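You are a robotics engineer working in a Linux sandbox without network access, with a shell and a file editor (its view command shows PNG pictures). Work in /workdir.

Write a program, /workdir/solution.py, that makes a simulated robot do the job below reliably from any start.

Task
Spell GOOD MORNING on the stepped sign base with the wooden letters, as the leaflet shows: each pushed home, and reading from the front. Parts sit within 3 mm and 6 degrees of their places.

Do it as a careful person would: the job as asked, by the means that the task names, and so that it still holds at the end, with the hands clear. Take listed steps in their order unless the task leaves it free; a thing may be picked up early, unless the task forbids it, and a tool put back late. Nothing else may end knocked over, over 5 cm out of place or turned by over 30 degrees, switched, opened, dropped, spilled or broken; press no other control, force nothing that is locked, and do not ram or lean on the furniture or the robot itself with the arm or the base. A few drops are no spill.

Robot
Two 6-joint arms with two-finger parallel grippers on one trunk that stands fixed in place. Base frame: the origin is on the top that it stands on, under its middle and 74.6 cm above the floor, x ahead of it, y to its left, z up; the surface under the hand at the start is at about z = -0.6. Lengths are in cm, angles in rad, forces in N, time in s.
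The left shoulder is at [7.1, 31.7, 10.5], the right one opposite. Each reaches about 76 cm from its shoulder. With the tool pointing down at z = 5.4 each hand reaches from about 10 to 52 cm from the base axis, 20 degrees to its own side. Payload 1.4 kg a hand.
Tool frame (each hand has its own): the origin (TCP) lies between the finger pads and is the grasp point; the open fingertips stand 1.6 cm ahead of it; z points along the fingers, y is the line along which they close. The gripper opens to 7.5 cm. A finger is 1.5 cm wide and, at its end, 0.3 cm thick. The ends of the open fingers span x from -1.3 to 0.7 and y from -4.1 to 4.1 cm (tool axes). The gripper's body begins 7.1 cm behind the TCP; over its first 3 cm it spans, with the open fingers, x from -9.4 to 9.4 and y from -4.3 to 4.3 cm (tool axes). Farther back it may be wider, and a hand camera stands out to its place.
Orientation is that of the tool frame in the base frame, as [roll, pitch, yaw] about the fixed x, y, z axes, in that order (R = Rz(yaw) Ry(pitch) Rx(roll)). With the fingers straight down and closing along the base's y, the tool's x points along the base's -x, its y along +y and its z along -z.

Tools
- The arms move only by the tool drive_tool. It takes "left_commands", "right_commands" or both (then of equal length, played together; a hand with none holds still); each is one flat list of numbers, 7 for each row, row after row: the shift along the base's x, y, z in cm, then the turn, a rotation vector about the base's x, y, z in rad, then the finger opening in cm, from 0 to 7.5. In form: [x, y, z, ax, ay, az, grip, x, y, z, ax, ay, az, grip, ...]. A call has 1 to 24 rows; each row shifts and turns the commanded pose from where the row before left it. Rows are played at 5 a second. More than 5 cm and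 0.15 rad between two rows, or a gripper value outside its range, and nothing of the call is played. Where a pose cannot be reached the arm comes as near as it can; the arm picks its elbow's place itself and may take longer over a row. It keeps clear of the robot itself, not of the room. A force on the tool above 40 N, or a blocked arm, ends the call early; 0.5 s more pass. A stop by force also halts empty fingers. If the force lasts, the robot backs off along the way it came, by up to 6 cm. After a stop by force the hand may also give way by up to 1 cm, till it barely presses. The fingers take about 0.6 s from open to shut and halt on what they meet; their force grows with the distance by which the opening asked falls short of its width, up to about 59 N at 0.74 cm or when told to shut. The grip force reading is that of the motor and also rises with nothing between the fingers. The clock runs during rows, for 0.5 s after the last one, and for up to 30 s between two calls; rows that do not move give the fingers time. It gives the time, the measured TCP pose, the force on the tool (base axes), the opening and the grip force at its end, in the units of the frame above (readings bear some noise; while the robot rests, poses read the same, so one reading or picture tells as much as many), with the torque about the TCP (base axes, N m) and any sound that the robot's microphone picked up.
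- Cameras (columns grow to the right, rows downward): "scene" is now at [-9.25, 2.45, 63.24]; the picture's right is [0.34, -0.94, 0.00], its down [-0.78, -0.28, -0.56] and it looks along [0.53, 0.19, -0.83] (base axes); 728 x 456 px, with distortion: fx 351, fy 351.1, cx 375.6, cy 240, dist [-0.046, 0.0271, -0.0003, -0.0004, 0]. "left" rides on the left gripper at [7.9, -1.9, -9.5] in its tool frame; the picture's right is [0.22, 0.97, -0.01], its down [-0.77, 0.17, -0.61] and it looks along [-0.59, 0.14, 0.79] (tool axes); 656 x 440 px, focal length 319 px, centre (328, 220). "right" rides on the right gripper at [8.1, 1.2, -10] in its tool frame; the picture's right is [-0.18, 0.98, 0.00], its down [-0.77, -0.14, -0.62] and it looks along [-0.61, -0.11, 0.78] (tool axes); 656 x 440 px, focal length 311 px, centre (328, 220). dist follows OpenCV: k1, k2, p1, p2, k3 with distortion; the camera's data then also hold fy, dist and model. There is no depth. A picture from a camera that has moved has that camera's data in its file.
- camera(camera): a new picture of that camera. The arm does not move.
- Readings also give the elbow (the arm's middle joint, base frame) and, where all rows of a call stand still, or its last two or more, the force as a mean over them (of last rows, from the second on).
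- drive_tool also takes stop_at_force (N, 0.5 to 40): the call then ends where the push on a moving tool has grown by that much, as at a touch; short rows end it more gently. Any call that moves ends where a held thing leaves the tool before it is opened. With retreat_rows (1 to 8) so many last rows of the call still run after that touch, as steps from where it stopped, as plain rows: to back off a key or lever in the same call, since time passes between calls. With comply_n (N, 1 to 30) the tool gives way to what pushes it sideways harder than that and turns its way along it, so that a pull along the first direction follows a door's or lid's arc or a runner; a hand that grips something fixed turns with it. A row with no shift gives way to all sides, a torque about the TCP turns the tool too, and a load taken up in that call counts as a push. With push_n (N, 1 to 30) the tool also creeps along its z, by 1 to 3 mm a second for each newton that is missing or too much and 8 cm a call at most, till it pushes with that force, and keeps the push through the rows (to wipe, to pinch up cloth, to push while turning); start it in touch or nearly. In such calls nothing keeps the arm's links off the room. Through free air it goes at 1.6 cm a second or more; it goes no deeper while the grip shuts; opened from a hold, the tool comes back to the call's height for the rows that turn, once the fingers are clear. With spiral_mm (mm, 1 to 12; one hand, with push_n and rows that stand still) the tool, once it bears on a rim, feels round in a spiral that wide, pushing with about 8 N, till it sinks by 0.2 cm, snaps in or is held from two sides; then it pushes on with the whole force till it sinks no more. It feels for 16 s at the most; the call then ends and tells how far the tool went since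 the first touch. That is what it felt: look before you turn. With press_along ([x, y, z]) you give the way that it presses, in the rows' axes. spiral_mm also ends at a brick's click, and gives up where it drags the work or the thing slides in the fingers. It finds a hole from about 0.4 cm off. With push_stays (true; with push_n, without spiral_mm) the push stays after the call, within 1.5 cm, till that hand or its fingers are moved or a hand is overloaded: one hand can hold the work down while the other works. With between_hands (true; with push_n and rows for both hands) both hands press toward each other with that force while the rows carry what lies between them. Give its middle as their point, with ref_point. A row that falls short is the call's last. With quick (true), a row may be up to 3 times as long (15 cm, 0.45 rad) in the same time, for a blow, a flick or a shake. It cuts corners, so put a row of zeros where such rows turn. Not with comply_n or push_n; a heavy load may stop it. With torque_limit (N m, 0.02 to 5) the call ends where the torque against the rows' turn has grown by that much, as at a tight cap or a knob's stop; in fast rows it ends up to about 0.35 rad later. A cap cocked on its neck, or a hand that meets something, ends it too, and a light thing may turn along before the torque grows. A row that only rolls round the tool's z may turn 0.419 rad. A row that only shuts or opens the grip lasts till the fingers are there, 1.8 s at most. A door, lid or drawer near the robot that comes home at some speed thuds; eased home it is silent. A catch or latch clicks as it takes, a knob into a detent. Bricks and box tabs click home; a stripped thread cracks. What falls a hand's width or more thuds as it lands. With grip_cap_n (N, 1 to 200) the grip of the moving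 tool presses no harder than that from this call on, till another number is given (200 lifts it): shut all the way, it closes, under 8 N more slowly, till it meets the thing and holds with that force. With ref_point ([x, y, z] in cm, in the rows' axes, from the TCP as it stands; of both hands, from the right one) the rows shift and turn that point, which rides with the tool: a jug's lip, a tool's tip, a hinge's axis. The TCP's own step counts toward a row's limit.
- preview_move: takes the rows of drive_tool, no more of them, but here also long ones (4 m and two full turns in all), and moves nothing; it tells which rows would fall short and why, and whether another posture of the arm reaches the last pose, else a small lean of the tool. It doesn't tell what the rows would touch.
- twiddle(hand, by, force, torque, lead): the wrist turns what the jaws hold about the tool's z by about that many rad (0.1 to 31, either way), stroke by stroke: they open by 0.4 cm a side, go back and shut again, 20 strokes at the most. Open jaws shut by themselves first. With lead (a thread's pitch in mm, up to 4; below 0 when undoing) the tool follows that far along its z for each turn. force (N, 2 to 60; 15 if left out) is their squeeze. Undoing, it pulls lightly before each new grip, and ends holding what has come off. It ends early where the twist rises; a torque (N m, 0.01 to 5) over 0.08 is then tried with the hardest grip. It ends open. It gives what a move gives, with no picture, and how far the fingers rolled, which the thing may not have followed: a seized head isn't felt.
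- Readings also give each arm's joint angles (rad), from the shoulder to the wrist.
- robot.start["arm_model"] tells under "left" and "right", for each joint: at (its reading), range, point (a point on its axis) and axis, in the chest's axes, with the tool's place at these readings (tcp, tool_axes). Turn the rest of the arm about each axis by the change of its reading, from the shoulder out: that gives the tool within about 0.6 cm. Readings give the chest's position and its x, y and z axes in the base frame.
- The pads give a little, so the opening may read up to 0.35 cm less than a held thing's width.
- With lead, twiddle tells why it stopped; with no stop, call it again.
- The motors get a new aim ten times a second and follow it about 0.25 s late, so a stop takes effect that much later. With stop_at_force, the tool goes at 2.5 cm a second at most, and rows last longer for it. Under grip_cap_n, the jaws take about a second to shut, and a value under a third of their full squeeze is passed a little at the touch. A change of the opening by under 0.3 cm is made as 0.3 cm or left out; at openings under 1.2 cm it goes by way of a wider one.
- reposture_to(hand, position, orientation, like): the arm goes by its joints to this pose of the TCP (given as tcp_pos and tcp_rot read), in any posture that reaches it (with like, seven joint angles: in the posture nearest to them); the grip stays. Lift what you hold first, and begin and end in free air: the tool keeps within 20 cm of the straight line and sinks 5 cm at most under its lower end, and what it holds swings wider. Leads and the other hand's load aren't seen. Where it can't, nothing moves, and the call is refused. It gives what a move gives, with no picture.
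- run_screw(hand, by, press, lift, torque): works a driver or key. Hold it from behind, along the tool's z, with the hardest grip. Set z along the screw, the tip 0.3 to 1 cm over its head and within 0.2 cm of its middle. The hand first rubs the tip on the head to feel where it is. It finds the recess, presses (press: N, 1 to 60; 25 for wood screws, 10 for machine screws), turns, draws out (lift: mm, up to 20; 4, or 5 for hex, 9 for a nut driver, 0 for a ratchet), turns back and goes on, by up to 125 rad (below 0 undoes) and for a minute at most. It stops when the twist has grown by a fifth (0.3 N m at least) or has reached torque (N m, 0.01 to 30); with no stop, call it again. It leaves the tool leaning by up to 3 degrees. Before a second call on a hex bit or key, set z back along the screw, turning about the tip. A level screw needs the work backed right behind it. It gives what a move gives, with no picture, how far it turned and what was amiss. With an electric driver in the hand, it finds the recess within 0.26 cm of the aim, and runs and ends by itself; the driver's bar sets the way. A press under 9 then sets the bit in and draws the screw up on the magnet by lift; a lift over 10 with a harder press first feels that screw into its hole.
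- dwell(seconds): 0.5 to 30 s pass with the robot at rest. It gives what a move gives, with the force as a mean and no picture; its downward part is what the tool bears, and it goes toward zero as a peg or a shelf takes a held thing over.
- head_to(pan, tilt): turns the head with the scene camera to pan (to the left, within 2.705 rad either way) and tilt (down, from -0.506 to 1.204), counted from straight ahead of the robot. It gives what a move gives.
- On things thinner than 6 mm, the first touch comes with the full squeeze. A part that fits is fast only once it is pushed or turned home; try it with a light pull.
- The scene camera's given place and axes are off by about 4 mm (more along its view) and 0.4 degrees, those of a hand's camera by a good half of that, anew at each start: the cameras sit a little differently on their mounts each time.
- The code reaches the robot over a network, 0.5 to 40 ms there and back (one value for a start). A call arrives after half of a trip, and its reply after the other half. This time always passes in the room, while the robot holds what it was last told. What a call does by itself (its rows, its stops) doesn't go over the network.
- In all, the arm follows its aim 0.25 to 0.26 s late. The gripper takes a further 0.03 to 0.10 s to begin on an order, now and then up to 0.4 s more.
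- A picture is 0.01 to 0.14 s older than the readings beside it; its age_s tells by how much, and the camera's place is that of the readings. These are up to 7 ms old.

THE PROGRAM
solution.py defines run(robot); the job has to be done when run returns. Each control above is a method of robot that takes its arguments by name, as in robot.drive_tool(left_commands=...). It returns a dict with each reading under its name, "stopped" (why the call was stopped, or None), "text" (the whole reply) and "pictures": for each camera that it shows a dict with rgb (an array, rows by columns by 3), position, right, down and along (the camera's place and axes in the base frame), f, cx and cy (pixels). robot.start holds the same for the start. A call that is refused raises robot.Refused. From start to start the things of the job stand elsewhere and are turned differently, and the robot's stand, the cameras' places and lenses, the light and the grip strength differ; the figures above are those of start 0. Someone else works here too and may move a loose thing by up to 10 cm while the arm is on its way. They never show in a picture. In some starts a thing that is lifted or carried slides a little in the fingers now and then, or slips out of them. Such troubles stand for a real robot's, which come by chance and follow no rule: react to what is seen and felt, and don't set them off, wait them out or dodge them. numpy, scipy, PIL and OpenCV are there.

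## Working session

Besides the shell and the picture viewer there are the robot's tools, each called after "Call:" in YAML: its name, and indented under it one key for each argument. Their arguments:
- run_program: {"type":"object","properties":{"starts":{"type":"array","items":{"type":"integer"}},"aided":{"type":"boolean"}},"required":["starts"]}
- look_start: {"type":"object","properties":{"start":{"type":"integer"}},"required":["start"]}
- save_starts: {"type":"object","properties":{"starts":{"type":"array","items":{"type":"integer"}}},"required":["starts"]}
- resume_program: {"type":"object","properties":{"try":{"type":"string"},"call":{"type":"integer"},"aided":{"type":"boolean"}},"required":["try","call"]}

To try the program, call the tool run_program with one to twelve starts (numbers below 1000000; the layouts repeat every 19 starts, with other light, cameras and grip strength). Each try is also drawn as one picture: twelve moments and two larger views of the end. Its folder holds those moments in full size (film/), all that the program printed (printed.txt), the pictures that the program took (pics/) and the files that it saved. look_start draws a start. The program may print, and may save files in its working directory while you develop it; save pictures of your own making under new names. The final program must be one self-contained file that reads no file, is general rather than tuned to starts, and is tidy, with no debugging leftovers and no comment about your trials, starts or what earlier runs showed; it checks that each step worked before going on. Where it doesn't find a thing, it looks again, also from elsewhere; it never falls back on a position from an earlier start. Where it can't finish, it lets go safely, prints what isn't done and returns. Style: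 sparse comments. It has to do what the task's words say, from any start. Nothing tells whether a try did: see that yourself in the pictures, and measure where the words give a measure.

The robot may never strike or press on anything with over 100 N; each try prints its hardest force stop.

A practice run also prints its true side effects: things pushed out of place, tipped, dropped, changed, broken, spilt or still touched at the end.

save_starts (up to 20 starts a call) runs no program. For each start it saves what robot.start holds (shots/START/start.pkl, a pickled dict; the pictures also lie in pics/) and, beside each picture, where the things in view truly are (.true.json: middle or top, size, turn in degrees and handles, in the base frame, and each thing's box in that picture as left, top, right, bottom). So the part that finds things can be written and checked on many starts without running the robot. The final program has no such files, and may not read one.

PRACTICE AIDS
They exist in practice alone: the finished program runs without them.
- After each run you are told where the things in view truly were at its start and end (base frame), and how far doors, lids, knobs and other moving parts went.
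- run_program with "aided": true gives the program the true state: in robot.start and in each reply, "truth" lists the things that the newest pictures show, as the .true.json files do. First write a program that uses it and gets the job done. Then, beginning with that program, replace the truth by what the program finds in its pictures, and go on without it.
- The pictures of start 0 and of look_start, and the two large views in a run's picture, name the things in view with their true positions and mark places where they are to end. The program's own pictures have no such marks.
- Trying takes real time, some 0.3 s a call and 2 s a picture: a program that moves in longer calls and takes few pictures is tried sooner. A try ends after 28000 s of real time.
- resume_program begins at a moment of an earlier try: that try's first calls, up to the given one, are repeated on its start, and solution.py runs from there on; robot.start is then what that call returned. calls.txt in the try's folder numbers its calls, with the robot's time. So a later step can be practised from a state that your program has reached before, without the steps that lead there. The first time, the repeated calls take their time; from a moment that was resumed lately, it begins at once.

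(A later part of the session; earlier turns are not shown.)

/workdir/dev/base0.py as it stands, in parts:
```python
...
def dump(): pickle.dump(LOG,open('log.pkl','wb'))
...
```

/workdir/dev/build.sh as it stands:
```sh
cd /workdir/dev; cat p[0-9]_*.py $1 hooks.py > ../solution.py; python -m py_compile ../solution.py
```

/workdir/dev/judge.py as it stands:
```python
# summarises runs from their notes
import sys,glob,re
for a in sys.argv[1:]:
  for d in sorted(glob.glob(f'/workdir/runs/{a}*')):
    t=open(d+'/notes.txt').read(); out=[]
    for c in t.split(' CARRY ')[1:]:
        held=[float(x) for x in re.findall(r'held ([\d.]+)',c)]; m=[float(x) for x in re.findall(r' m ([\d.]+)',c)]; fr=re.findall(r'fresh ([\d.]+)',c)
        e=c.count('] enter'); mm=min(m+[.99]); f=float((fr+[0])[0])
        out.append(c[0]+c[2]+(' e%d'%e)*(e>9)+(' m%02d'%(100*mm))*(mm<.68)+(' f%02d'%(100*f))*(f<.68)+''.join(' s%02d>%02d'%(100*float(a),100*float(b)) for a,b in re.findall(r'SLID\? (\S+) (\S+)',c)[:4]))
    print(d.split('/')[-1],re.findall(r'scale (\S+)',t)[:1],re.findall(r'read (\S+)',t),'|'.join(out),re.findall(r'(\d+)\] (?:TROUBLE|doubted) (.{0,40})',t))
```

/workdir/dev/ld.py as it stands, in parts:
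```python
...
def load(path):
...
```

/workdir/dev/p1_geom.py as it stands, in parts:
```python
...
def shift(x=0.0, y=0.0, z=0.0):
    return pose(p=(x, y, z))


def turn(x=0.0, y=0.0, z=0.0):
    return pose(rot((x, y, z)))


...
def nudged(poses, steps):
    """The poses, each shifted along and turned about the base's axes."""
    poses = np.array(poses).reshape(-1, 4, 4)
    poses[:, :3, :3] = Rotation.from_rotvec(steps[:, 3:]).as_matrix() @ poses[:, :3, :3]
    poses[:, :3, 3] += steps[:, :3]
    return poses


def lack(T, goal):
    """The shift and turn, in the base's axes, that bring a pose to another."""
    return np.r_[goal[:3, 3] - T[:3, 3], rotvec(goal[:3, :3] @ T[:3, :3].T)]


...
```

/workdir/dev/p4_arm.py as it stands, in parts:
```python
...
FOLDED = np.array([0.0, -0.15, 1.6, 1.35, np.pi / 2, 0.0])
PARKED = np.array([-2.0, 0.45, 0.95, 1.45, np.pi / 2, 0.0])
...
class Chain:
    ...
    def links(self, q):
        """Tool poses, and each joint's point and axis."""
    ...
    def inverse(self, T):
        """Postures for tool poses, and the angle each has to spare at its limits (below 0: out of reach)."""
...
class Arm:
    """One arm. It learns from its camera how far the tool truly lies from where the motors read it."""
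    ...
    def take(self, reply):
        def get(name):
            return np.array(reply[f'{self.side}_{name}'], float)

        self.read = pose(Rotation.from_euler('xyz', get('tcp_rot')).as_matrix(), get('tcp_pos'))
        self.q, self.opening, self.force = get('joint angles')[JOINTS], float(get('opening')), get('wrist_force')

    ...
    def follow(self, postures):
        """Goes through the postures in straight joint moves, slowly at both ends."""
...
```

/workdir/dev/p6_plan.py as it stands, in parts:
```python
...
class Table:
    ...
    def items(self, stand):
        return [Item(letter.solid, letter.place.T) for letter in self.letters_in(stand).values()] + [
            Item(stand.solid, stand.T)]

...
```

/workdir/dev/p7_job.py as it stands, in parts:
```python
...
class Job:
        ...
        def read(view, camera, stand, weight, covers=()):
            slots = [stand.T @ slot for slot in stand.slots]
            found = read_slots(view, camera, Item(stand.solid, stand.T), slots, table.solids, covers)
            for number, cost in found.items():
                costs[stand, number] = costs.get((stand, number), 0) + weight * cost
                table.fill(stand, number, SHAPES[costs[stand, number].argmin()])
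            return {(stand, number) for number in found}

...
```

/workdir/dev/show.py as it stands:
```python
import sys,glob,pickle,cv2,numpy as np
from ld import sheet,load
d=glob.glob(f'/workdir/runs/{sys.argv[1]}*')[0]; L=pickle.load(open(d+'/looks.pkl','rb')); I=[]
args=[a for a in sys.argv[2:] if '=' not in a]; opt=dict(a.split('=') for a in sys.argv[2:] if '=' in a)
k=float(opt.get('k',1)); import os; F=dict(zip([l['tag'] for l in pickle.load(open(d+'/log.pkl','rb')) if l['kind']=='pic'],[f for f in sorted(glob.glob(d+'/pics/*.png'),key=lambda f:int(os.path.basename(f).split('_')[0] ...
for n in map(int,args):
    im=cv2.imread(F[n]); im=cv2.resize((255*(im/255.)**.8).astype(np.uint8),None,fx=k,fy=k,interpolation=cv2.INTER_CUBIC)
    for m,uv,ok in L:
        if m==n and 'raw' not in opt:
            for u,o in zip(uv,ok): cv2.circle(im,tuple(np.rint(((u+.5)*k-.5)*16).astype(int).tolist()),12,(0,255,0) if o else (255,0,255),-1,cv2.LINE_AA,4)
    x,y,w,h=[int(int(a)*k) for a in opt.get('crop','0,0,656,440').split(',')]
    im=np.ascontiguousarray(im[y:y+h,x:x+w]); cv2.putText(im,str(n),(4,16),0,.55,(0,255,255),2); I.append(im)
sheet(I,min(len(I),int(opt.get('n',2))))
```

Call:
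run_program:
  starts: [43,44,45,46,47,48,50,51]

```text
start 43: the program ran to its end; ended at 511 s after 308 calls; force stops 0; side effects: none; picture: runs/012_start43/film.png
truly, at the start (base frame, cm): wooden n letter middle [25.3, 40.5, 3.0], turned 89.0 degrees; wooden o letter middle [41.9, 28.8, 3.0], turned -91.0 degrees; wooden r letter middle [43.9, -28.6, 3.0], turned -77.0 degrees; wooden g letter middle [26.3, -26.3, 3.0], turned -85.0 degrees; wooden m letter middle [27.5, -31.9, 3.0], turned -79.0 degrees; wooden i letter middle [35.7, -30.3, 3.0], turned -78.0 degrees; wooden o letter middle [42.8, -23.0, 3.0], turned 102.0 degrees; wooden d letter middle [45.1, -34.2, 3.0], turned -78.0 degrees; wooden o letter middle [33.7, 40.4, 3.0], turned 95.0 degrees; wooden n letter middle [25.1, 29.1, 3.0], turned -92.0 degrees; wooden g letter middle [42.1, 40.3, 3.0], turned 86.0 degrees; wooden a letter middle [42.0, 34.5, 3.0], turned -91.0 degrees; wooden v letter middle [34.6, -24.6, 3.0], turned -78.0 degrees; wooden e letter middle [33.6, 34.7, 3.0], turned -91.0 degrees; letter block middle [35.7, -30.3, 0.1], turned -78.0 degrees; letter block middle [33.6, 34.7, 0.1], turned -91.0 degrees
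truly, at the end (base frame, cm): wooden n letter middle [32.6, -6.3, 3.6], turned -93.0 degrees; wooden o letter middle [33.8, 14.2, 3.6], turned -94.0 degrees; wooden r letter middle [33.5, 9.1, 3.6], turned -94.0 degrees; wooden g letter middle [32.3, -11.4, 3.6], turned -93.0 degrees; wooden m letter middle [34.1, 19.4, 3.6], turned -93.0 degrees; wooden i letter middle [32.9, -1.2, 3.6], turned 86.0 degrees; wooden o letter middle [38.4, 1.0, 8.0], turned -94.0 degrees; wooden d letter middle [38.1, -4.1, 8.0], turned -94.0 degrees; wooden o letter middle [38.7, 6.2, 8.0], turned -93.0 degrees; wooden n letter middle [33.3, 3.9, 3.6], turned -93.0 degrees; wooden g letter middle [39.0, 11.4, 8.0], turned -93.0 degrees

start 44: the program ran to its end; ended at 478 s after 299 calls; force stops 0; side effects: none; picture: runs/012_start44/film.png
truly, at the start (base frame, cm): wooden n letter middle [49.0, -27.9, 3.5], turned 91.0 degrees; wooden o letter middle [23.8, 31.6, 3.5], turned 96.0 degrees; wooden r letter middle [49.3, -33.5, 3.5], turned 91.0 degrees; wooden g letter middle [38.7, 44.5, 3.5], turned 96.0 degrees; wooden m letter middle [32.7, -28.8, 3.5], turned -91.0 degrees; wooden i letter middle [41.2, -33.9, 3.5], turned 94.0 degrees; wooden o letter middle [40.0, 33.4, 3.5], turned 99.0 degrees; wooden d letter middle [33.0, -34.3, 3.5], turned -87.0 degrees; wooden o letter middle [22.5, 42.7, 3.5], turned 105.0 degrees; wooden n letter middle [30.6, 43.6, 3.5], turned 99.0 degrees; wooden g letter middle [49.6, -39.1, 3.5], turned 93.0 degrees; wooden v letter middle [40.9, -28.4, 3.5], turned -87.0 degrees; wooden e letter middle [31.3, 38.0, 3.5], turned -84.0 degrees; letter block middle [31.3, 38.0, 0.7], turned -84.0 degrees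; letter block middle [41.2, -33.9, 0.7], turned -87.0 degrees; wooden a letter middle [39.4, 39.0, 3.5], turned -84.0 degrees
truly, at the end (base frame, cm): wooden n letter middle [33.8, -10.4, 4.1], turned -89.0 degrees; wooden o letter middle [38.7, 2.1, 8.3], turned 91.0 degrees; wooden r letter middle [33.5, 4.6, 4.1], turned -89.0 degrees; wooden g letter middle [38.6, 7.1, 8.3], turned -89.0 degrees; wooden m letter middle [33.3, 14.5, 4.1], turned 92.0 degrees; wooden i letter middle [33.6, -5.5, 4.1], turned -89.0 degrees; wooden o letter middle [33.4, 9.6, 4.1], turned 92.0 degrees; wooden d letter middle [38.9, -7.8, 8.3], turned -89.0 degrees; wooden o letter middle [38.8, -2.9, 8.3], turned -89.0 degrees; wooden n letter middle [33.5, -0.4, 4.1], turned -89.0 degrees; wooden g letter middle [33.8, -15.4, 4.1], turned -90.0 degrees; spill dish middle [20.3, 87.5, 0.7], turned -86.0 degrees

start 45: the program ran to its end; ended at 1355 s after 1180 calls; force stops 0; side effects: none; picture: runs/012_start45/film.png
truly, at the start (base frame, cm): wooden n letter middle [36.9, 44.8, 3.1], turned 122.0 degrees; wooden o letter middle [18.0, -14.7, 3.1], turned -84.0 degrees; wooden r letter middle [26.7, -19.7, 3.1], turned 96.0 degrees; wooden g letter middle [34.5, -13.3, 3.1], turned 96.0 degrees; wooden m letter middle [18.5, -20.4, 3.1], turned -84.0 degrees; wooden i letter middle [22.3, 36.8, 3.1], turned -62.0 degrees; wooden o letter middle [35.5, -24.6, 3.1], turned 95.0 degrees; wooden d letter middle [16.9, 46.7, 3.1], turned -62.0 degrees; wooden o letter middle [24.1, 50.7, 3.1], turned -62.0 degrees; wooden n letter middle [31.4, 54.7, 3.1], turned -69.0 degrees; wooden g letter middle [35.0, -19.0, 3.1], turned -85.0 degrees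; wooden e letter middle [26.9, 45.8, 3.1], turned -61.0 degrees; letter block middle [26.9, 45.8, 0.1], turned -61.0 degrees; wooden a letter middle [34.1, 49.8, 3.1], turned -61.0 degrees; letter block middle [26.7, -19.7, 0.1], turned -85.0 degrees; wooden v letter middle [26.3, -14.0, 3.1], turned -85.0 degrees
truly, at the end (base frame, cm): wooden n letter middle [31.5, 1.2, 3.7], turned -85.0 degrees; wooden o letter middle [29.8, 21.5, 3.7], turned -85.0 degrees; wooden r letter middle [30.3, 16.4, 3.7], turned -85.0 degrees; wooden g letter middle [35.3, 19.4, 8.0], turned -85.0 degrees; wooden m letter middle [29.5, 26.6, 3.7], turned -86.0 degrees; wooden i letter middle [31.1, 6.3, 3.7], turned -85.0 degrees; wooden o letter middle [36.1, 9.2, 8.0], turned 95.0 degrees; wooden d letter middle [36.5, 4.1, 8.0], turned -85.0 degrees; wooden o letter middle [35.7, 14.3, 8.0], turned 95.0 degrees; wooden n letter middle [30.7, 11.4, 3.7], turned -86.0 degrees; wooden g letter middle [31.9, -3.8, 3.7], turned -86.0 degrees; wooden e letter middle [26.8, 46.0, 3.1], turned -62.0 degrees
the G does not go into the slot
the G does not go into the slot
the G does not go into the slot
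the G does not go into the slot
the G does not go into the slot
a stand does not seem to be where it was
a stand does not seem to be where it was

start 46: the program ran to its end; ended at 1613 s after 1722 calls; force stops 0; side effects: greeting n0 is still touched; picture: runs/012_start46/film.png
truly, at the start (base frame, cm): wooden n letter middle [28.4, -39.6, 2.9], turned 44.0 degrees; wooden r letter middle [23.6, 32.4, 2.9], turned -86.0 degrees; wooden g letter middle [39.5, 33.6, 2.9], turned -86.0 degrees; wooden m letter middle [21.2, -24.4, 2.9], turned -138.0 degrees; wooden i letter middle [30.8, 43.8, 2.9], turned -86.0 degrees; wooden o letter middle [36.2, -32.0, 2.9], turned -133.0 degrees; wooden d letter middle [38.7, 44.4, 2.9], turned 94.0 degrees; wooden o letter middle [32.3, -35.8, 2.9], turned -136.0 degrees; wooden n letter middle [25.1, -20.6, 2.9], turned -129.0 degrees; wooden g letter middle [26.8, -30.1, 2.9], turned -136.0 degrees; wooden a letter middle [39.1, 39.0, 2.9], turned -86.0 degrees; wooden e letter middle [31.2, 38.4, 2.9], turned -86.0 degrees; wooden v letter middle [30.6, -26.3, 2.9], turned -136.0 degrees; letter block middle [31.2, 38.4, 0.1], turned -86.0 degrees; letter block middle [26.8, -30.1, 0.1], turned -136.0 degrees; stepped sign base middle [31.7, 3.9, 2.4], turned -90.0 degrees
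truly, at the end (base frame, cm): wooden n letter middle [21.8, -24.0, 6.6], turned -136.0 degrees; wooden o letter middle [29.2, 13.6, 3.4], turned -90.0 degrees; wooden r letter middle [29.3, 8.8, 3.5], turned -89.0 degrees; wooden g letter middle [34.3, 11.2, 7.6], turned -89.0 degrees; wooden m letter middle [29.2, 18.5, 3.5], turned -90.0 degrees; wooden i letter middle [30.8, 43.8, 2.9], turned -86.0 degrees; wooden o letter middle [34.4, 1.4, 7.6], turned -90.0 degrees; wooden d letter middle [34.4, -3.4, 7.6], turned -90.0 degrees; wooden o letter middle [34.3, 6.3, 7.6], turned -90.0 degrees; wooden n letter middle [25.1, -20.6, 2.9], turned -129.0 degrees; wooden g letter middle [26.8, -30.1, 2.9], turned -136.0 degrees; wooden v letter middle [30.6, -26.3, 2.9], turned -136.0 degrees; letter block middle [26.8, -30.1, 0.1], turned -136.0 degrees; stepped sign base middle [31.7, 3.9, 2.4], turned -90.0 degrees
the fingers did not get hold of the M
the M does not sit in its slot
the N does not go into the slot
the N does not go into the slot
the N does not go into the slot
the N does not go into the slot
the N does not go into the slot
the N does not go into the slot
the N does not go into the slot
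the N does not go into the slot
Not done: the sign lacks the N in slot 8, the I in slot 9, the N in slot 10, the G in slot 11

start 47: the program ran to its end; ended at 486 s after 300 calls; force stops 0; side effects: none; picture: runs/012_start47/film.png
truly, at the start (base frame, cm): wooden n letter middle [35.8, 19.0, 3.8], turned -94.0 degrees; wooden o letter middle [19.3, 18.2, 3.8], turned 94.0 degrees; wooden r letter middle [34.0, -59.0, 3.8], turned -93.0 degrees; wooden g letter middle [17.8, -52.4, 3.8], turned -93.0 degrees; wooden m letter middle [34.4, -53.3, 3.8], turned -100.0 degrees; wooden i letter middle [19.8, 6.9, 3.8], turned 93.0 degrees; wooden o letter middle [27.5, 18.6, 3.8], turned 86.0 degrees; wooden d letter middle [25.8, -58.5, 3.8], turned 94.0 degrees; wooden o letter middle [17.5, -58.0, 3.8], turned -97.0 degrees; wooden n letter middle [33.7, -64.6, 3.8], turned 94.0 degrees; wooden g letter middle [36.4, 7.7, 3.8], turned 93.0 degrees; stepped sign base middle [34.2, -23.6, 3.4], turned -89.0 degrees; leaflet middle [55.3, -31.2, 13.2], turned -102.0 degrees; wooden a letter middle [36.1, 13.3, 3.8], turned -87.0 degrees; wooden e letter middle [27.8, 12.9, 3.8], turned -87.0 degrees; letter block middle [27.8, 12.9, 0.9], turned -87.0 degrees
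truly, at the end (base frame, cm): wooden n letter middle [32.0, -33.9, 4.4], turned -89.0 degrees; wooden o letter middle [31.5, -13.6, 4.4], turned 91.0 degrees; wooden r letter middle [31.6, -18.6, 4.4], turned -89.0 degrees; wooden g letter middle [32.1, -38.8, 4.4], turned -89.0 degrees; wooden m letter middle [31.4, -8.5, 4.4], turned 92.0 degrees; wooden i letter middle [31.8, -28.7, 4.4], turned -89.0 degrees; wooden o letter middle [36.9, -21.0, 8.7], turned 92.0 degrees; wooden d letter middle [37.2, -31.1, 8.7], turned -88.0 degrees; wooden o letter middle [37.0, -26.1, 8.7], turned -89.0 degrees; wooden n letter middle [31.8, -23.7, 4.4], turned -89.0 degrees; wooden g letter middle [36.8, -16.0, 8.7], turned -89.0 degrees; letter block middle [25.7, -58.5, 0.9], turned -93.0 degrees; wooden v letter middle [26.1, -52.9, 3.8], turned -93.0 degrees

start 48: the program ran to its end; ended at 557 s after 335 calls; force stops 0; side effects: none; picture: runs/012_start48/film.png
truly, at the start (base frame, cm): wooden n letter middle [27.5, 66.2, 3.3], turned -88.0 degrees; wooden o letter middle [31.2, -12.5, 3.2], turned -71.0 degrees; wooden r letter middle [21.4, -9.9, 3.3], turned -71.0 degrees; wooden g letter middle [13.4, -12.7, 3.2], turned -75.0 degrees; wooden m letter middle [27.4, -1.7, 3.3], turned -71.0 degrees; wooden i letter middle [19.2, 65.3, 3.3], turned 96.0 degrees; wooden d letter middle [11.5, -7.3, 3.3], turned 109.0 degrees; wooden o letter middle [35.9, 67.1, 3.2], turned 96.0 degrees; wooden n letter middle [20.4, 53.9, 3.3], turned -84.0 degrees; wooden g letter middle [29.3, -7.1, 3.2], turned -71.0 degrees; stepped sign base middle [35.7, 25.4, 2.8], turned -85.0 degrees; leaflet middle [58.5, 23.5, 12.6], turned -86.0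 degrees; letter block middle [21.4, -9.9, 0.3], turned -71.0 degrees; wooden a letter middle [36.5, 61.4, 3.3], turned -84.0 degrees; wooden v letter middle [19.5, -4.5, 3.3], turned -71.0 degrees; wooden e letter middle [28.2, 60.5, 3.3], turned -84.0 degrees
truly, at the end (base frame, cm): wooden n letter middle [34.0, 14.9, 3.8], turned -85.0 degrees; wooden o letter middle [32.3, 35.4, 3.8], turned -85.0 degrees; wooden r letter middle [32.7, 30.3, 3.8], turned -85.0 degrees; wooden g letter middle [34.4, 9.7, 3.8], turned -86.0 degrees; wooden m letter middle [31.9, 40.5, 3.8], turned 94.0 degrees; wooden i letter middle [33.6, 20.0, 3.8], turned -86.0 degrees; wooden o letter middle [38.2, 28.1, 8.2], turned 95.0 degrees; wooden d letter middle [39.0, 17.9, 8.2], turned -85.0 degrees; wooden o letter middle [38.7, 23.0, 8.2], turned -85.0 degrees; wooden n letter middle [33.2, 25.2, 3.8], turned -85.0 degrees; wooden g letter middle [37.8, 33.3, 8.2], turned -86.0 degrees; stepped sign base middle [35.7, 25.4, 2.8], turned -85.0 degrees; wooden v letter middle [19.5, -4.5, 3.3], turned -71.0 degrees; letter block middle [21.4, -9.9, 0.3], turned -71.0 degrees; leaflet middle [58.5, 23.5, 12.6], turned -86.0 degrees
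the D does not sit in its slot
the O does not sit in its slot
the G does not sit in its slot

start 50: the program ran to its end; ended at 896 s after 635 calls; force stops 0; side effects: none; picture: runs/012_start50/film.png
truly, at the start (base frame, cm): wooden n letter middle [41.6, 45.6, 2.9], turned -97.0 degrees; wooden o letter middle [49.8, 44.5, 2.9], turned 83.0 degrees; wooden r letter middle [46.4, -37.5, 2.9], turned 51.0 degrees; wooden g letter middle [37.0, -22.8, 2.9], turned -129.0 degrees; wooden m letter middle [42.9, -42.0, 2.9], turned 51.0 degrees; wooden i letter middle [33.5, -27.2, 2.9], turned -127.0 degrees; wooden o letter middle [48.4, 33.3, 2.9], turned 85.0 degrees; wooden d letter middle [40.0, -32.4, 2.9], turned -129.0 degrees; wooden o letter middle [32.0, 35.3, 2.9], turned 83.0 degrees; wooden n letter middle [33.4, 46.6, 2.9], turned -97.0 degrees; wooden g letter middle [50.0, -33.1, 2.9], turned -133.0 degrees; wooden v letter middle [43.5, -27.9, 2.9], turned -129.0 degrees; letter block middle [40.0, -32.4, 0.0], turned -129.0 degrees; wooden e letter middle [40.9, 39.9, 2.9], turned -97.0 degrees; letter block middle [40.9, 39.9, 0.0], turned -97.0 degrees; wooden a letter middle [49.1, 38.9, 2.9], turned -97.0 degrees
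truly, at the end (base frame, cm): wooden n letter middle [31.5, 3.1, 3.5], turned -88.0 degrees; wooden o letter middle [36.8, 0.7, 7.8], turned -88.0 degrees; wooden r letter middle [31.3, 8.3, 3.5], turned -88.0 degrees; wooden g letter middle [36.5, 10.9, 7.8], turned -88.0 degrees; wooden m letter middle [31.1, 18.4, 3.5], turned 91.0 degrees; wooden i letter middle [31.6, -1.9, 3.5], turned -88.0 degrees; wooden o letter middle [31.2, 13.3, 3.5], turned 91.0 degrees; wooden d letter middle [36.9, -4.4, 7.8], turned -88.0 degrees; wooden o letter middle [36.6, 5.8, 7.8], turned -89.0 degrees; wooden n letter middle [31.7, -7.0, 3.5], turned -88.0 degrees; wooden g letter middle [31.9, -12.1, 3.5], turned -88.0 degrees
the G does not go into the slot
the M does not go into the slot

start 51: the program ran to its end; ended at 544 s after 331 calls; force stops 0; side effects: none; picture: runs/012_start51/film.png
truly, at the start (base frame, cm): wooden n letter middle [31.4, 20.8, 3.4], turned -110.0 degrees; wooden o letter middle [46.1, -61.1, 3.4], turned -97.0 degrees; wooden r letter middle [23.5, 23.7, 3.4], turned 70.0 degrees; wooden g letter middle [39.2, 18.0, 3.4], turned 65.0 degrees; wooden m letter middle [35.3, 7.3, 3.4], turned -110.0 degrees; wooden i letter middle [31.1, -47.5, 3.4], turned 82.0 degrees; wooden o letter middle [30.4, -53.2, 3.4], turned -100.0 degrees; wooden d letter middle [47.7, -49.8, 3.4], turned 75.0 degrees; wooden o letter middle [38.6, -54.3, 3.4], turned -102.0 degrees; wooden n letter middle [46.9, -55.5, 3.4], turned 83.0 degrees; wooden g letter middle [19.6, 13.0, 3.4], turned -111.0 degrees; wooden a letter middle [37.2, 12.6, 3.4], turned -110.0 degrees; wooden e letter middle [29.4, 15.5, 3.4], turned -110.0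 degrees; wooden v letter middle [39.4, -48.7, 3.4], turned -98.0 degrees; letter block middle [29.4, 15.5, 0.5], turned -110.0 degrees; letter block middle [38.6, -54.3, 0.5], turned -98.0 degrees
truly, at the end (base frame, cm): wooden n letter middle [33.5, -30.5, 4.0], turned -89.0 degrees; wooden o letter middle [38.4, -17.6, 8.3], turned 92.0 degrees; wooden r letter middle [33.1, -15.3, 4.0], turned -89.0 degrees; wooden g letter middle [33.6, -35.6, 4.0], turned -89.0 degrees; wooden m letter middle [32.9, -5.1, 4.0], turned -89.0 degrees; wooden i letter middle [33.4, -25.4, 4.0], turned 92.0 degrees; wooden o letter middle [38.6, -22.8, 8.3], turned -89.0 degrees; wooden d letter middle [38.7, -27.9, 8.3], turned -89.0 degrees; wooden o letter middle [33.0, -10.1, 4.0], turned 91.0 degrees; wooden n letter middle [33.3, -20.4, 4.0], turned -89.0 degrees; wooden g letter middle [38.4, -12.6, 8.3], turned -90.0 degrees; spill dish middle [22.7, 66.9, 0.5], turned -87.0 degrees
```

```bash
cd /workdir/dev; python judge.py 012 | sed 's/does not go into the slot/NOGO/g; s/does not sit in its slot/NOSIT/g'
```

```text
012_start43 ['0.986'] ['ORDVI.GM.', 'ORDVI.GM.', 'gAOOE.n.N', 'gAOOE.n.N', 'gAOOE.n.N'] Gl|Ol|Or|Dr|Mr f66 s54>64|Ml|Ol|Rr s51>57 s57>69|Nl|Ir m66|Nl|Gr m64 [('16', 'N 0.205 124'), ('18', 'N 0.166 210')]
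012_start44 ['0.960'] ['nrgVI.MD.', 'gAOnE.O.O', 'gAOnE.O.O'] Gl|Ol|Ol|Dr|Mr s43>77|Ml|Ol|Rr|Nl|Ir|Nr|Gr []
012_start45 ['0.979'] ['gGOVr.OM.', 'gGOVr.OM.', 'NAnOE.D.I'] Gl e72 f00 s23>52 s18>50 s18>56 s24>53|Gl e70 f00 s22>52 s21>40 s21>42 s21>41|Gl e160 f00 s35>48 s29>46 s33>46 s24>40|Gl e160 m66 f00 s30>52 s27>48 s31>50 s29>49|Gl e160 f00 s31>47 s26>53 s26>54 s26>53|Gl e39 s30>55 s28>59 s31>63 s55>77|Gl|Ol|Or s50>56|Dl s55>66|Dl|Mr m60 f00 s54>84|Ml|Ol e14 s25>76|Rr f61 s55>69|Rl e17 s38>70|Nl|Il|Nl|Gr m59 f00|Gr m56 f67 [('112', 'the G NOGO'), ('200', 'the G NOGO'), ('387', 'the G NOGO'), ('574', 'the G NOGO'), ('762', 'the G NOGO'), ('960', 'a stand does not seem to be where it was'), ('1159', 'a stand does not seem to be where it was')]
012_start46 ['0.926'] ['dAGIE.O.E', 'dAGIE.O.E', 'dAGIE.O.R', 'OOnVG.NM.', 'OOnVG.NM.', '..nVG.NM.', 'GOODM......'] Gl|Or s57>68|Or|Dl|Mr f00|Ml m65 f67 s22>67|Ol|Rl|Nr e160 f00|Nr e160 f00 s38>85|Nr e160 f00|Nr e160 f00|Nr e160 f00|Nr e160 f00|Nr e160 f00|Nr e160 f00 [('17', 'N 0.257 137'), ('127', 'the fingers did not get hold of the M'), ('159', 'M 0.677 17'), ('159', 'the M NOSIT'), ('408', 'the N NOGO'), ('596', 'the N NOGO'), ('784', 'the N NOGO'), ('972', 'the N NOGO'), ('1160', 'the N NOGO'), ('1347', 'the N NOGO'), ('1534', 'the N NOGO'), ('1722', 'the N NOGO')]
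012_start47 ['0.977'] ['MRnVd.GO.', 'MRnVd.GO.', 'NAgOE.O.I', 'NAgOE.O.I'] Gr|Or s52>54 s53>51|Or|Dr|Mr s50>63 s53>71|Ol m65 s57>74 s49>49|Rr s43>81|Nr s35>80|Ir|Nl s57>64|Nr|Gr []
012_start48 ['0.985'] ['MGOVR.OG.', 'MGOVR.dG.', 'OAONE.I.V', 'OAONE.I.V', 'OAONE.I.N', 'MdOVR..G.', 'GOODMO.....', 'GOODMORNING'] Gl s24>79|Ol|Ol|Dr|Dl s35>76|Ml|Ol|Rl|Nl|Il|Nl s38>77|Nl s31>62|Gr m64 [('16', 'V 0.233 159'), ('111', 'D 0.904 21'), ('111', 'the D NOSIT'), ('187', 'O 0.903 33'), ('187', 'the O NOSIT'), ('328', 'G 0.745 33'), ('328', 'the G NOSIT')]
012_start50 ['0.952'] ['OAONE.N.O', 'OAONE.N.O', 'GrMVD.GI.', 'GrMVD.GI.'] Gr e105 f00 s36>71 s36>71|Gr s30>69|Gr s57>67|Gl|Ol|Ol s45>74|Dr f62 s52>64|Mr e94 m66 f00 s40>58 s43>61 s41>52 s42>57|Mr s27>66 s57>63|Ml|Ol|Rr|Rr m66 f65 s52>72|Nl|Ir m63 s47>75|Nl|Nl|Gr f67 [('143', 'the G NOGO'), ('394', 'the M NOGO')]
012_start51 ['0.979'] ['gAMNE.r.G', 'gAMNE.r.G', 'dnOVO.IO.', 'dnOVO.IO.'] Gr|Or|Or|Dr e17 s57>62|Ml e14|Or s46>73|Rl|Nr|Ir|Nr m64|Gl|Gr m60 f66 []
```

```bash
cd /workdir/dev && grep -n "CARRY\|choose N" ../runs/012_start46/notes.txt | cut -c1-120 | tail -18; awk -F'[][]' '$2>=215 && $2<=242' ../runs/012_start46/notes.txt | cut -c1-150
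```

```text
185:[166] choose N [5.991 5.75  5.86  4.968]
188:[166] CARRY O left w 1.3 axis [-0.  0. -1.] from (1, 6) to (0, 5, 1)
210:[188] CARRY R left w 1.3 axis [ 0.  0. -1.] from (1, 8) to (0, 6, 0)
233:[210] CARRY N right w 1.3 axis [-0.149  0.    -0.989] from (2, 2) to (0, 7, 0)
426:[412] choose N [9.357 6.304 5.593 4.968]
427:[412] CARRY N right w 1.3 axis [-0.149  0.    -0.989] from None to (2, 2, 0)
609:[600] choose N [9.36  6.304 5.593 4.968]
610:[600] CARRY N right w 1.3 axis [-0.149  0.    -0.989] from None to (2, 1, 0)
791:[788] choose N [9.364 6.304 5.593 4.968]
792:[788] CARRY N right w 1.3 axis [-0.149  0.    -0.989] from None to (2, 8, 0)
973:[976] choose N [9.366 6.303 5.592 4.968]
974:[976] CARRY N right w 1.3 axis [-0.149  0.    -0.989] from None to (2, 0, 0)
1155:[1164] choose N [9.995 6.304 5.593 4.968]
1156:[1164] CARRY N right w 1.3 axis [-0.149  0.    -0.989] from None to (2, 2, 1)
1337:[1350] choose N [9.99  6.304 5.593 4.968]
1338:[1350] CARRY N right w 1.3 axis [-0.149  0.    -0.989] from None to (2, 5, 0)
1519:[1538] choose N [10.177  6.304  5.593  4.969]
1520:[1538] CARRY N right w 1.3 axis [-0.149  0.    -0.989] from None to (2, 7, 0)
[216]   look r m 0.83 n 570 surprise [ 0.018  0.006 -0.026 -0.001 -0.002  0.001]
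[216] pick off [ 0.249  0.205 -1.576  0.001  0.002  0.003]
[217] pick off [-0.117  0.091 -1.596  0.004 -0.     0.003]
[218] pick off [-0.257  0.159 -1.654 -0.002 -0.005 -0.002]
[219] pick off [-0.325  0.024 -1.775 -0.004 -0.003 -0.   ]
[220] pick off [-0.355 -0.111 -1.76   0.004 -0.002 -0.   ]
[222] closed 1.250
[223]   look r m 0.83 n 419 surprise [ 0.     0.022  0.036 -0.001  0.    -0.   ] held 0.69 127 [-0.005 -0.029  0.023 -0.009 -0.003  0.008]
[223] hold [ 0.11  -0.029 -1.719 -0.009 -0.003  0.008]
[224] path margin 0.605
[227]   look r m 0.73 n 755 surprise [ 0.086  0.097  0.073  0.006 -0.    -0.001] held 0.72 131 [ 0.  0. -0. -0. -0. -0.]
[229]   look r m 0.77 n 556 surprise [ 0.021  0.031  0.004 -0.001  0.005  0.001] held 0.74 131 [ 0.  0. -0. -0. -0.  0.]
[229] enter [-0.026  0.385  3.296 -0.001 -0.007  0.   ] lag 1.121 (0, 0)
[230] enter [ 0.022  0.061  3.077  0.001 -0.005  0.001] lag 0.980 (0, 0)
[231] enter [-0.027  0.04   2.946  0.003  0.004  0.001] lag 1.070 (0, 0)
[232] enter [0.013 0.008 2.86  0.001 0.004 0.001] lag 1.110 (0, 0)
[233] enter [ 0.019 -0.07   2.969  0.001 -0.     0.002] lag 1.310 (0, 0)
[234] enter [-0.039 -0.023  3.106  0.001  0.004 -0.001] lag 1.340 (0, 0)
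[235] enter [ 0.001  0.055  3.276 -0.001  0.004 -0.009] lag 1.370 (0, 0)
[236] enter [-0.076 -0.014  3.442  0.001  0.002  0.001] lag 1.370 (0, 0)
[237] enter [-0.067  0.002  3.661  0.002  0.002 -0.   ] lag 1.420 (0, 0)
[238] enter [-0.05  -0.024  3.899  0.003  0.002 -0.001] lag 1.440 (0, 0)
[239] enter [ 0.001 -0.006  4.041 -0.001 -0.003 -0.002] lag 1.340 (0, 0)
[240] enter [-0.01  -0.026  4.169 -0.001 -0.003  0.001] lag 1.330 (0, 0)
[241] enter [ 0.037  0.048  4.22  -0.003 -0.001 -0.002] lag 1.250 (0, 0)
[242] enter [ 0.041 -0.039  4.131 -0.003 -0.003  0.001] lag 1.110 (0, 0)
```

```bash
cd /workdir/dev && cat > t13.py <<'E'
import glob,re,numpy as np,sys
np.set_printoptions(precision=1,suppress=True,linewidth=200)
for d in sorted(glob.glob(f'/workdir/runs/{sys.argv[1]}*/notes.txt')):
    t=open(d).read(); o={'l':[],'r':[]}
    for c in t.split(' CARRY ')[1:]:
        E=re.findall(r'enter \[(.*?)\] lag (\S+)',c); P=re.findall(r'pick off \[(.*?)\]',c)
        if E and P: o[c[2]].append('%.1f/%.1f'%(-float(P[0].split()[2]),float(E[0][1])))
    print(d.split('/')[3][-2:],'L',*o['l'],' R',*o['r'])
E
python t13.py 012; python - <<'E'
from sol import *
np.set_printoptions(precision=3,suppress=True,linewidth=200)
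L=pickle.load(open('/workdir/runs/012_start46/log.pkl','rb'))
class R: start=L[0]['o']
a=Arm(R,'right')
for l in L[1:245]:
    if l['kind']=='move' and 'right_commands' in l['kw']:
        for r in np.reshape(l['kw']['right_commands'],(-1,7)): a.command=nudged(a.command,r[None,:6])[0]
        a.take(l['o'])
        if 210<l['n']<238: print(l['n'],lack(a.read,a.command)[:3],a.chain.inverse(a.command)[0][0]-a.q,a.force,a.q[:3])
print(L[236]['o']['text'][:600])
E
```

```text
43 L 0.4/0.3 0.4/0.3 0.3/0.2 0.3/0.2 0.0/0.2 0.2/-0.3  R 0.3/-0.3 0.3/-0.2 0.1/-0.4 0.1/-0.5 0.1/-0.2 0.1/0.1
44 L 0.5/-0.2 0.1/-0.3 0.3/-0.2 -0.1/0.2 0.2/0.2 0.2/-0.1  R 0.2/-0.2 0.3/0.0 0.1/-0.2 0.3/-0.1 0.3/0.2 0.3/0.3
45 L -0.5/0.4 0.0/-0.2 0.1/-0.1 -0.0/0.1 0.0/-0.3 -0.4/0.1 0.1/-0.0 0.2/0.1 0.1/0.2 0.0/0.2 0.1/-0.2  R 0.2/-0.3 0.2/0.3 0.3/0.0
46 L -0.1/0.1 0.3/-0.2 0.3/0.1 0.2/0.2 0.1/0.2  R 0.2/-0.4 0.3/-0.4 1.6/1.1
47 L 0.0/-0.4 0.3/0.2  R 0.5/0.2 -0.1/0.1 0.3/0.1 0.3/0.2 0.3/0.1 -0.0/0.1 -0.1/0.2 0.3/0.2 0.2/0.0 0.1/0.1
48 L -0.1/-0.0 0.2/-0.0 -0.2/-0.2 -0.1/0.1 0.2/0.3 -0.3/0.3 -0.0/0.2 0.4/0.2 0.3/0.3 0.4/-0.1 0.3/0.1  R 0.1/0.0 0.0/-0.5
50 L -0.0/-0.2 0.3/-0.1 -0.2/-0.3 0.2/0.1 0.2/0.2 0.4/0.3 0.4/0.2 0.2/-0.3  R 0.4/0.2 0.2/-0.1 0.1/-0.2 0.5/0.4 -0.2/0.0 0.3/-0.4 0.2/-0.1 0.0/0.1
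51 L 0.7/-0.5 0.3/-0.1 0.4/0.1  R -0.2/-0.2 -0.1/-0.2 0.3/0.1 -0.1/0.1 0.5/0.4 -0.3/0.3 0.3/0.4 -0.2/0.5 -0.1/0.3
213 [-0.484 -0.106 -1.302] [-0.01  -0.026  0.076 -0.059  0.005 -0.014] [ 3.5 -1.8  2.3] [-0.452 -0.084  1.765]
215 [-0.456 -0.206 -1.495] [-0.013  0.004  0.059 -0.066  0.003 -0.016] [-1.   0.2  1.2] [-0.456 -0.082  2.131]
217 [-0.523 -0.203 -1.28 ] [-0.015 -0.006  0.058 -0.059  0.006 -0.021] [ 5.6 -1.6  1.2] [-0.468 -0.087  2.133]
218 [-0.615 -0.096 -1.28 ] [-0.017 -0.01   0.062 -0.058 -0.001 -0.019] [0.8 0.  0.1] [-0.469 -0.091  2.133]
219 [-0.586 -0.077 -1.33 ] [-0.017 -0.006  0.059 -0.058 -0.003 -0.021] [2.3 0.  0. ] [-0.471 -0.101  2.138]
220 [-0.463 -0.116 -1.19 ] [-0.016 -0.008  0.056 -0.056 -0.003 -0.018] [-1.6  2.3 -1.9] [-0.473 -0.099  2.136]
221 [-0.353 -0.12  -1.19 ] [-0.016 -0.007  0.056 -0.06  -0.006 -0.018] [-1.4  0.7 -1.2] [-0.473 -0.099  2.136]
222 [-0.353 -0.13  -1.19 ] [-0.016 -0.007  0.056 -0.06  -0.006 -0.018] [-0.3  1.4 -0.5] [-0.473 -0.099  2.136]
224 [-0.408 -0.2   -1.13 ] [-0.02  -0.039  0.077 -0.058 -0.007 -0.022] [-0.6  0.3 -3.6] [-0.447 -0.251  1.709]
225 [-0.328 -0.001 -1.322] [-0.    -0.033  0.096 -0.059 -0.012 -0.008] [1.8 0.5 1.9] [0.511 0.169 1.161]
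226 [-0.396  0.099 -1.512] [ 0.009 -0.038  0.122 -0.074  0.002  0.005] [-2.3 -2.7 -0.8] [0.99  0.545 0.749]
228 [-0.44  -0.093 -1.121] [ 0.008 -0.021  0.077 -0.058 -0.     0.006] [1.8 4.5 2.8] [0.991 0.607 1.084]
230 [-0.419 -0.09  -0.98 ] [ 0.006 -0.023  0.077 -0.058 -0.002  0.009] [2.1 2.9 0.2] [0.998 0.593 1.114]
231 [-0.427 -0.088 -1.07 ] [ 0.005 -0.015  0.067 -0.05  -0.002  0.009] [2.3 3.1 0.9] [0.998 0.579 1.141]
232 [-0.424 -0.047 -1.11 ] [ 0.007 -0.011  0.06  -0.047 -0.001  0.011] [ 0.2  0.9 -0.2] [0.997 0.579 1.147]
233 [-0.346 -0.033 -1.31 ] [ 0.004 -0.008  0.063 -0.052 -0.002  0.01 ] [-0.5 -0.2 -0.2] [1.    0.581 1.14 ]
234 [-0.333 -0.047 -1.34 ] [ 0.005 -0.005  0.061 -0.049 -0.003  0.01 ] [-1.2 -2.  -0.9] [0.998 0.581 1.133]
235 [-0.409 -0.015 -1.37 ] [ 0.008 -0.006  0.063 -0.048  0.001  0.004] [-5.5 -8.  -4. ] [0.995 0.586 1.119]
236 [-0.374 -0.081 -1.37 ] [ 0.005 -0.006  0.065 -0.047 -0.002  0.004] [-1.3 -2.1 -1. ] [1.    0.588 1.108]
237 [-0.367 -0.121 -1.42 ] [ 0.004 -0.005  0.064 -0.047 -0.001  0.003] [-1.5 -2.2 -1.4] [1.    0.588 1.1  ]
time: 416.8
left_tcp_pos: [-10.27, 65.81, 20.16]
left_tcp_rot: [3.14, 0.295, -1.149]
left_wrist_force: [0.8, 0.1, 0.6]
left_moment: [0.02, 0.0, -0.02]
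left_opening: 3.35
left_grasp_force: 0.1
left_joint angles: [-1.997, 0.45, 0.0, 0.946, 1.45, 1.571, -0.003]
left_elbow: [0.41, 42.29, 34.32]
right_tcp_pos: [29.54, 4.4, 10.91]
right_tcp_rot: [-3.121, 0.166, -1.538]
right_wrist_force: [-1.3, -2.1, -1.0]
right_moment: [0.04, -0.02, 0.0]
right_opening: 1.25
right_grasp_force: 56.7
right_joint angles: [1.0, 0.588, 0.0, 1.108, 1.297, 1.496, -0.597]
right_elbow: [14.98, -16.0, 32.52]
right joints allo
```

```bash
cd /workdir/dev && python - <<'E'
from sol import *
np.set_printoptions(precision=2,suppress=True,linewidth=200)
L=pickle.load(open('/workdir/runs/012_start46/log.pkl','rb'))
class R: start=L[0]['o']
a=Arm(R,'right')
for l in L[1:214]:
    if l['kind']=='move' and 'right_commands' in l['kw']:
        for r in np.reshape(l['kw']['right_commands'],(-1,7)): a.command=nudged(a.command,r[None,:6])[0]
        a.take(l['o'])
        if 108<l['n']: print(l['n'],lack(a.read,a.command),a.force,a.q,a.opening,repr(l['o']['text'].split('right_elbow')[1].split('\n',1)[1][:0]))
print(L[236]['o']['text'][560:],list(L[236]['o']))
import collections,re,glob
C=collections.Counter()
for f in glob.glob('/workdir/runs/012*/log.pkl'):
    for l in pickle.load(open(f,'rb')):
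        if l['kind']=='move':
            for x in l['o']['text'].split('\n'): C[re.sub(r'-?[\d.]+','#',x)]+=1
for k,v in C.items():
    if v<2000: print(v,k[:300])
E
awk -F'[][]' '$2>=112 && $2<=128' ../runs/012_start46/notes.txt | cut -c1-150
```

```text
116 [-0.06  0.13  0.11  0.   -0.    0.01] [4.3 0.7 3.5] [ 0.03 -0.53  2.07  1.21  1.39 -0.45] 3.35 ''
117 [0.03 0.01 0.03 0.   0.   0.01] [ 0.6 -0.1  1.1] [ 0.26 -0.64  2.2   1.19  1.37 -0.49] 3.35 ''
119 [-0.01  0.01 -5.37  0.   -0.   -0.  ] [0.4 0.7 1.1] [ 0.27 -0.67  2.38  1.03  1.37 -0.49] 3.35 ''
121 [-0.06 -0.   -5.05  0.    0.   -0.  ] [-0.7  0.5 -1.1] [ 0.27 -0.65  2.22  1.16  1.37 -0.49] 3.35 ''
122 [-0.1  -0.1  -5.13 -0.    0.01  0.  ] [-1.   0.4 -1.1] [ 0.27 -0.6   2.05  1.29  1.37 -0.48] 3.35 ''
123 [-0.18 -0.03 -5.01 -0.    0.    0.  ] [-1.1  0.7 -2.4] [ 0.26 -0.53  1.85  1.43  1.36 -0.49] 3.35 ''
124 [-0.24 -0.07 -4.27 -0.    0.    0.  ] [-0.4 -1.1 -1.7] [ 0.27 -0.47  1.68  1.53  1.37 -0.49] 3.35 ''
125 [-0.29 -0.18 -1.29 -0.01  0.01  0.  ] [2.2 0.6 4.1] [ 0.27 -0.48  1.68  1.53  1.36 -0.48] 3.35 ''
126 [-0.25 -0.22 -1.28 -0.    0.01  0.  ] [ 0.3 -0.5 -0.3] [ 0.28 -0.48  1.68  1.53  1.37 -0.48] 0.0 ''
127 [-0.25 -0.19 -1.29 -0.    0.01  0.  ] [-0.2  0.5 -0.4] [ 0.28 -0.48  1.68  1.53  1.37 -0.48] 3.39 ''
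128 [-0.47 -0.27 -1.42  0.   -0.   -0.  ] [ 1.7  5.1 -4.7] [-1.79  0.38  0.94  1.52  1.56 -0.04] 3.39 ''
129 [-0.62 -0.2  -1.47  0.   -0.   -0.  ] [ 1.   1.7 -1. ] [-1.99  0.46  0.88  1.51  1.58  0.01] 3.39 ''
131 [-0.43 -0.19 -1.46  0.   -0.    0.01] [ 2.2 -0.6  2.9] [ 0.34 -0.44  1.98  1.48  1.86  1.06] 3.39 ''
132 [-0.36 -0.22 -1.45  0.    0.    0.  ] [ 0.6 -1.9  2.6] [ 0.76 -0.61  2.19  1.46  1.92  1.24] 3.39 ''
134 [-0.23 -0.36 -1.39  0.01 -0.01  0.01] [ 0.3 -3.6  3.8] [-1.68  0.33  1.03  1.5   1.62  0.15] 3.39 ''
135 [-0.44 -0.12 -1.48  0.   -0.01  0.  ] [-0.8 -1.9  1.9] [-1.99  0.46  0.87  1.51  1.58  0.01] 3.39 ''
213 [-0.48 -0.11 -1.3  -0.01 -0.    0.  ] [ 3.5 -1.8  2.3] [-0.45 -0.08  1.76  1.52  1.72  1.89] 3.39 ''
 [14.98, -16.0, 32.52]
right joints allow a turn about the tool's z of: [2.793, -1.396]
chest position: [0.0, -0.0, 10.49]
chest axes: [[1.0, 0.0, 0.0], [0.0, 1.0, 0.0], [0.0, 0.0, 1.0]]
head pan, tilt: [0.134, 0.925] ['stopped', 'text', 'time', 'left_tcp_pos', 'left_tcp_rot', 'left_wrist_force', 'left_moment', 'left_opening', 'left_grasp_force', 'left_joint angles', 'left_elbow', 'right_tcp_pos', 'right_tcp_rot', 'right_wrist_force', 'right_moment', 'right_opening', 'right_grasp_force', 'right_joint angles', 'right_elbow', "right joints allow a turn about the tool's z of", 'chest position', 'chest axes', 'head pan, tilt']
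1701 left joints allow a turn about the tool's z of: [#, #]
202 left_mean force: [#, #, #]
202 right_mean force: [#, #, #]
1 right hand out of reach, approached as far as the arm can: row # (row #: the arm would meet the robot's body; short by # cm and # rad)
2 right hand out of reach, approached as far as the arm can: row # (row #: joint # at its end (# is at the shoulder); short by # cm and # rad)
[113]   look l m 0.80 n 152 surprise [-0.046 -0.035 -0.021  0.    -0.003  0.007]
[113] fresh 0.773 74
[113] seat [ 0.007 -0.028  0.055 -0.001 -0.001 -0.   ]
[113] CARRY M right w 1.3 axis [-0.435  0.    -0.9  ] from (2, 7) to (0, 10, 0)
[113] path margin 1.009
[115] path margin 4.017
[118]   look r m 0.80 n 976 surprise [ 0.144 -0.058 -0.142 -0.006  0.    -0.   ]
[120]   look r m 0.80 n 939 surprise [-0.031  0.09   0.053  0.     0.    -0.001]
[120] pick off [-2.325 -0.042 -4.81  -0.003  0.004 -0.001]
[121] pick off [-4.019 -0.195 -8.265  0.002 -0.003 -0.003]
[122] pick off [ -5.769  -0.215 -11.785   0.002  -0.007   0.003]
[123] pick off [ -7.336  -0.43  -15.255  -0.001   0.004   0.002]
[124] pick off [ -8.708  -0.427 -18.003  -0.001  -0.      0.001]
[126] closed 0.000
[127] TROUBLE the fingers did not get hold of the M
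[127] path margin 11.257
```

```bash
cd /workdir/dev && cat > x2.py <<'E'
def run(robot):
    import pickle
    job=Job(robot); rng=np.random.default_rng(0); out=[]
    for arm in job.arms: arm.follow([np.r_[arm.q[0], FOLDED[1:]], np.r_[-1.5, FOLDED[1:]], PARKED])
    arm=job.arms[1]; arm.grip=3.4; arm.follow([FOLDED])
    while len(out)<500:
        a=rng.uniform(-1.5,1.9);r=rng.uniform(9,27)
        if len(out)>380: a=rng.uniform(.9,1.7);r=rng.uniform(18,45)
        T=shift(6+r*np.cos(a),-30+r*np.sin(a),rng.uniform(1,12))@turn(z=rng.uniform(0,6.3))@turn(y=np.pi+rng.uniform(-.7,.7))
        q,s=arm.chain.inverse(T)
        if s[0]<.03: continue
        P=[arm.command,*arm.chain.links(np.linspace(np.r_[q[0,0],FOLDED[1:5],q[0,5]],q[0],4))[0]]
        t=robot.preview_move(right_commands=[float(v) for a,b in zip(P,P[1:]) for v in (*lack(a,b),3.4)])['text']
        out.append((q[0],T,t))
    pickle.dump(out,open('prev.pkl','wb'))
E
sh build.sh x2.py; python show.py 012_start45 $(grep -B3 -m3 "SLID" ../runs/012_start45/notes.txt | grep held | sed 's/\[\([0-9]*\).*/\1/' | head -3) 207 crop=230,20,160,330 k=2.2 n=4; grep -m14 "SLID\|held\|CARRY\|hold" ../runs/012_start45/notes.txt | cut -c1-170
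```

```text
[16] CARRY G left w 1.4 axis [-0.435  0.    -0.9  ] from (1, 0) to (2, 5, 0)
[24]   look l m 0.85 n 633 surprise [ 0.058  0.097 -0.024 -0.002  0.001 -0.003] held 0.49 124 [-0.057 -0.047  0.045 -0.008 -0.001  0.002]
[24] hold [ 0.013 -0.047  0.201 -0.008 -0.     0.002]
[28]   look l m 0.78 n 1164 surprise [ 0.56  -0.239 -0.348  0.006  0.018 -0.   ] held 0.23 122 [-0. -0.  0. -0.  0. -0.]
[28] SLID? 0.231 0.525 [ 0.697  0.001  1.106  0.003 -0.135 -0.   ]
[30]   look l m 0.81 n 1130 surprise [-0.073  0.053  0.067 -0.003 -0.002 -0.003] held 0.19 122 [ 0.  0.  0. -0.  0.  0.]
[30] SLID? 0.187 0.504 [ 0.595  0.007  1.203  0.003 -0.095 -0.001]
[48]   look l m 0.81 n 1130 surprise [ 0.133 -0.122 -0.047  0.004  0.002  0.001] held 0.18 122 [ 0. -0.  0. -0.  0. -0.]
[48] SLID? 0.181 0.563 [ 0.633  0.004  1.155  0.003 -0.114 -0.001]
[55]   look l m 0.81 n 1142 surprise [ 0.04   0.005 -0.008  0.002  0.     0.   ] held 0.24 122 [ 0. -0.  0. -0. -0. -0.]
[55] SLID? 0.241 0.534 [ 0.58   0.01   1.218  0.003 -0.096 -0.001]
[62]   look l m 0.83 n 1136 surprise [-0.017 -0.006 -0.017  0.001 -0.001 -0.   ] held 0.27 122 [-0. -0.  0. -0. -0. -0.]
[62] SLID? 0.273 0.560 [ 0.659  0.003  1.135  0.003 -0.123 -0.001]
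[69]   look l m 0.82 n 1138 surprise [ 0.027  0.009 -0.013  0.004  0.005 -0.001] held 0.22 122 [-0. -0.  0.  0. -0.  0.]Traceback (most recent call last):
  File "/workdir/dev/show.py", line 7, in <module>
    im=cv2.imread(F[n]); im=cv2.resize((255*(im/255.)**.8).astype(np.uint8),None,fx=k,fy=k,interpolation=cv2.INTER_CUBIC)
                  ~^^^
KeyError: 207
```

Call:
run_program:
  starts: [0]
  aided: true

```text
start 0: the program ran to its end; ended at 21 s after 506 calls; force stops 0; side effects: none; picture: runs/013_start0/film.png
truly, at the start (base frame, cm): wooden n letter middle [31.4, 39.5, 3.2], turned 92.0 degrees; wooden o letter middle [14.9, 38.8, 3.2], turned -85.0 degrees; wooden r letter middle [35.5, -22.2, 3.2], turned 99.0 degrees; wooden g letter middle [31.0, 50.7, 3.2], turned -95.0 degrees; wooden m letter middle [22.7, 50.4, 3.2], turned 92.0 degrees; wooden i letter middle [27.3, -22.6, 3.2], turned -87.0 degrees; wooden o letter middle [27.1, -17.0, 3.2], turned 93.0 degrees; wooden d letter middle [43.8, -21.9, 3.2], turned -87.0 degrees; wooden o letter middle [14.5, 50.1, 3.2], turned -89.0 degrees; wooden n letter middle [43.6, -16.2, 3.2], turned -85.0 degrees; wooden g letter middle [44.1, -27.5, 3.2], turned -94.0 degrees; letter block middle [35.6, -22.2, 0.3], turned -87.0 degrees; wooden v letter middle [35.3, -16.6, 3.2], turned -87.0 degrees; wooden e letter middle [23.0, 44.8, 3.2], turned -88.0 degrees; letter block middle [23.0, 44.8, 0.3], turned -88.0 degrees; wooden a letter middle [31.2, 45.1, 3.2], turned -88.0 degrees
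truly, at the end (base frame, cm): wooden n letter middle [31.4, 39.5, 3.2], turned 92.0 degrees; wooden o letter middle [14.9, 38.8, 3.2], turned -85.0 degrees; wooden r letter middle [35.5, -22.2, 3.2], turned 99.0 degrees; wooden g letter middle [31.0, 50.7, 3.2], turned -95.0 degrees; wooden m letter middle [22.7, 50.4, 3.2], turned 92.0 degrees; wooden i letter middle [27.3, -22.6, 3.2], turned -87.0 degrees; wooden o letter middle [27.1, -17.0, 3.2], turned 93.0 degrees; wooden d letter middle [43.8, -21.9, 3.2], turned -87.0 degrees; wooden o letter middle [14.5, 50.1, 3.2], turned -89.0 degrees; wooden n letter middle [43.6, -16.2, 3.2], turned -85.0 degrees; wooden g letter middle [44.1, -27.5, 3.2], turned -94.0 degrees; letter block middle [35.6, -22.2, 0.3], turned -87.0 degrees; wooden v letter middle [35.3, -16.6, 3.2], turned -87.0 degrees; wooden e letter middle [23.0, 44.8, 3.2], turned -88.0 degrees; letter block middle [23.0, 44.8, 0.3], turned -88.0 degrees
```

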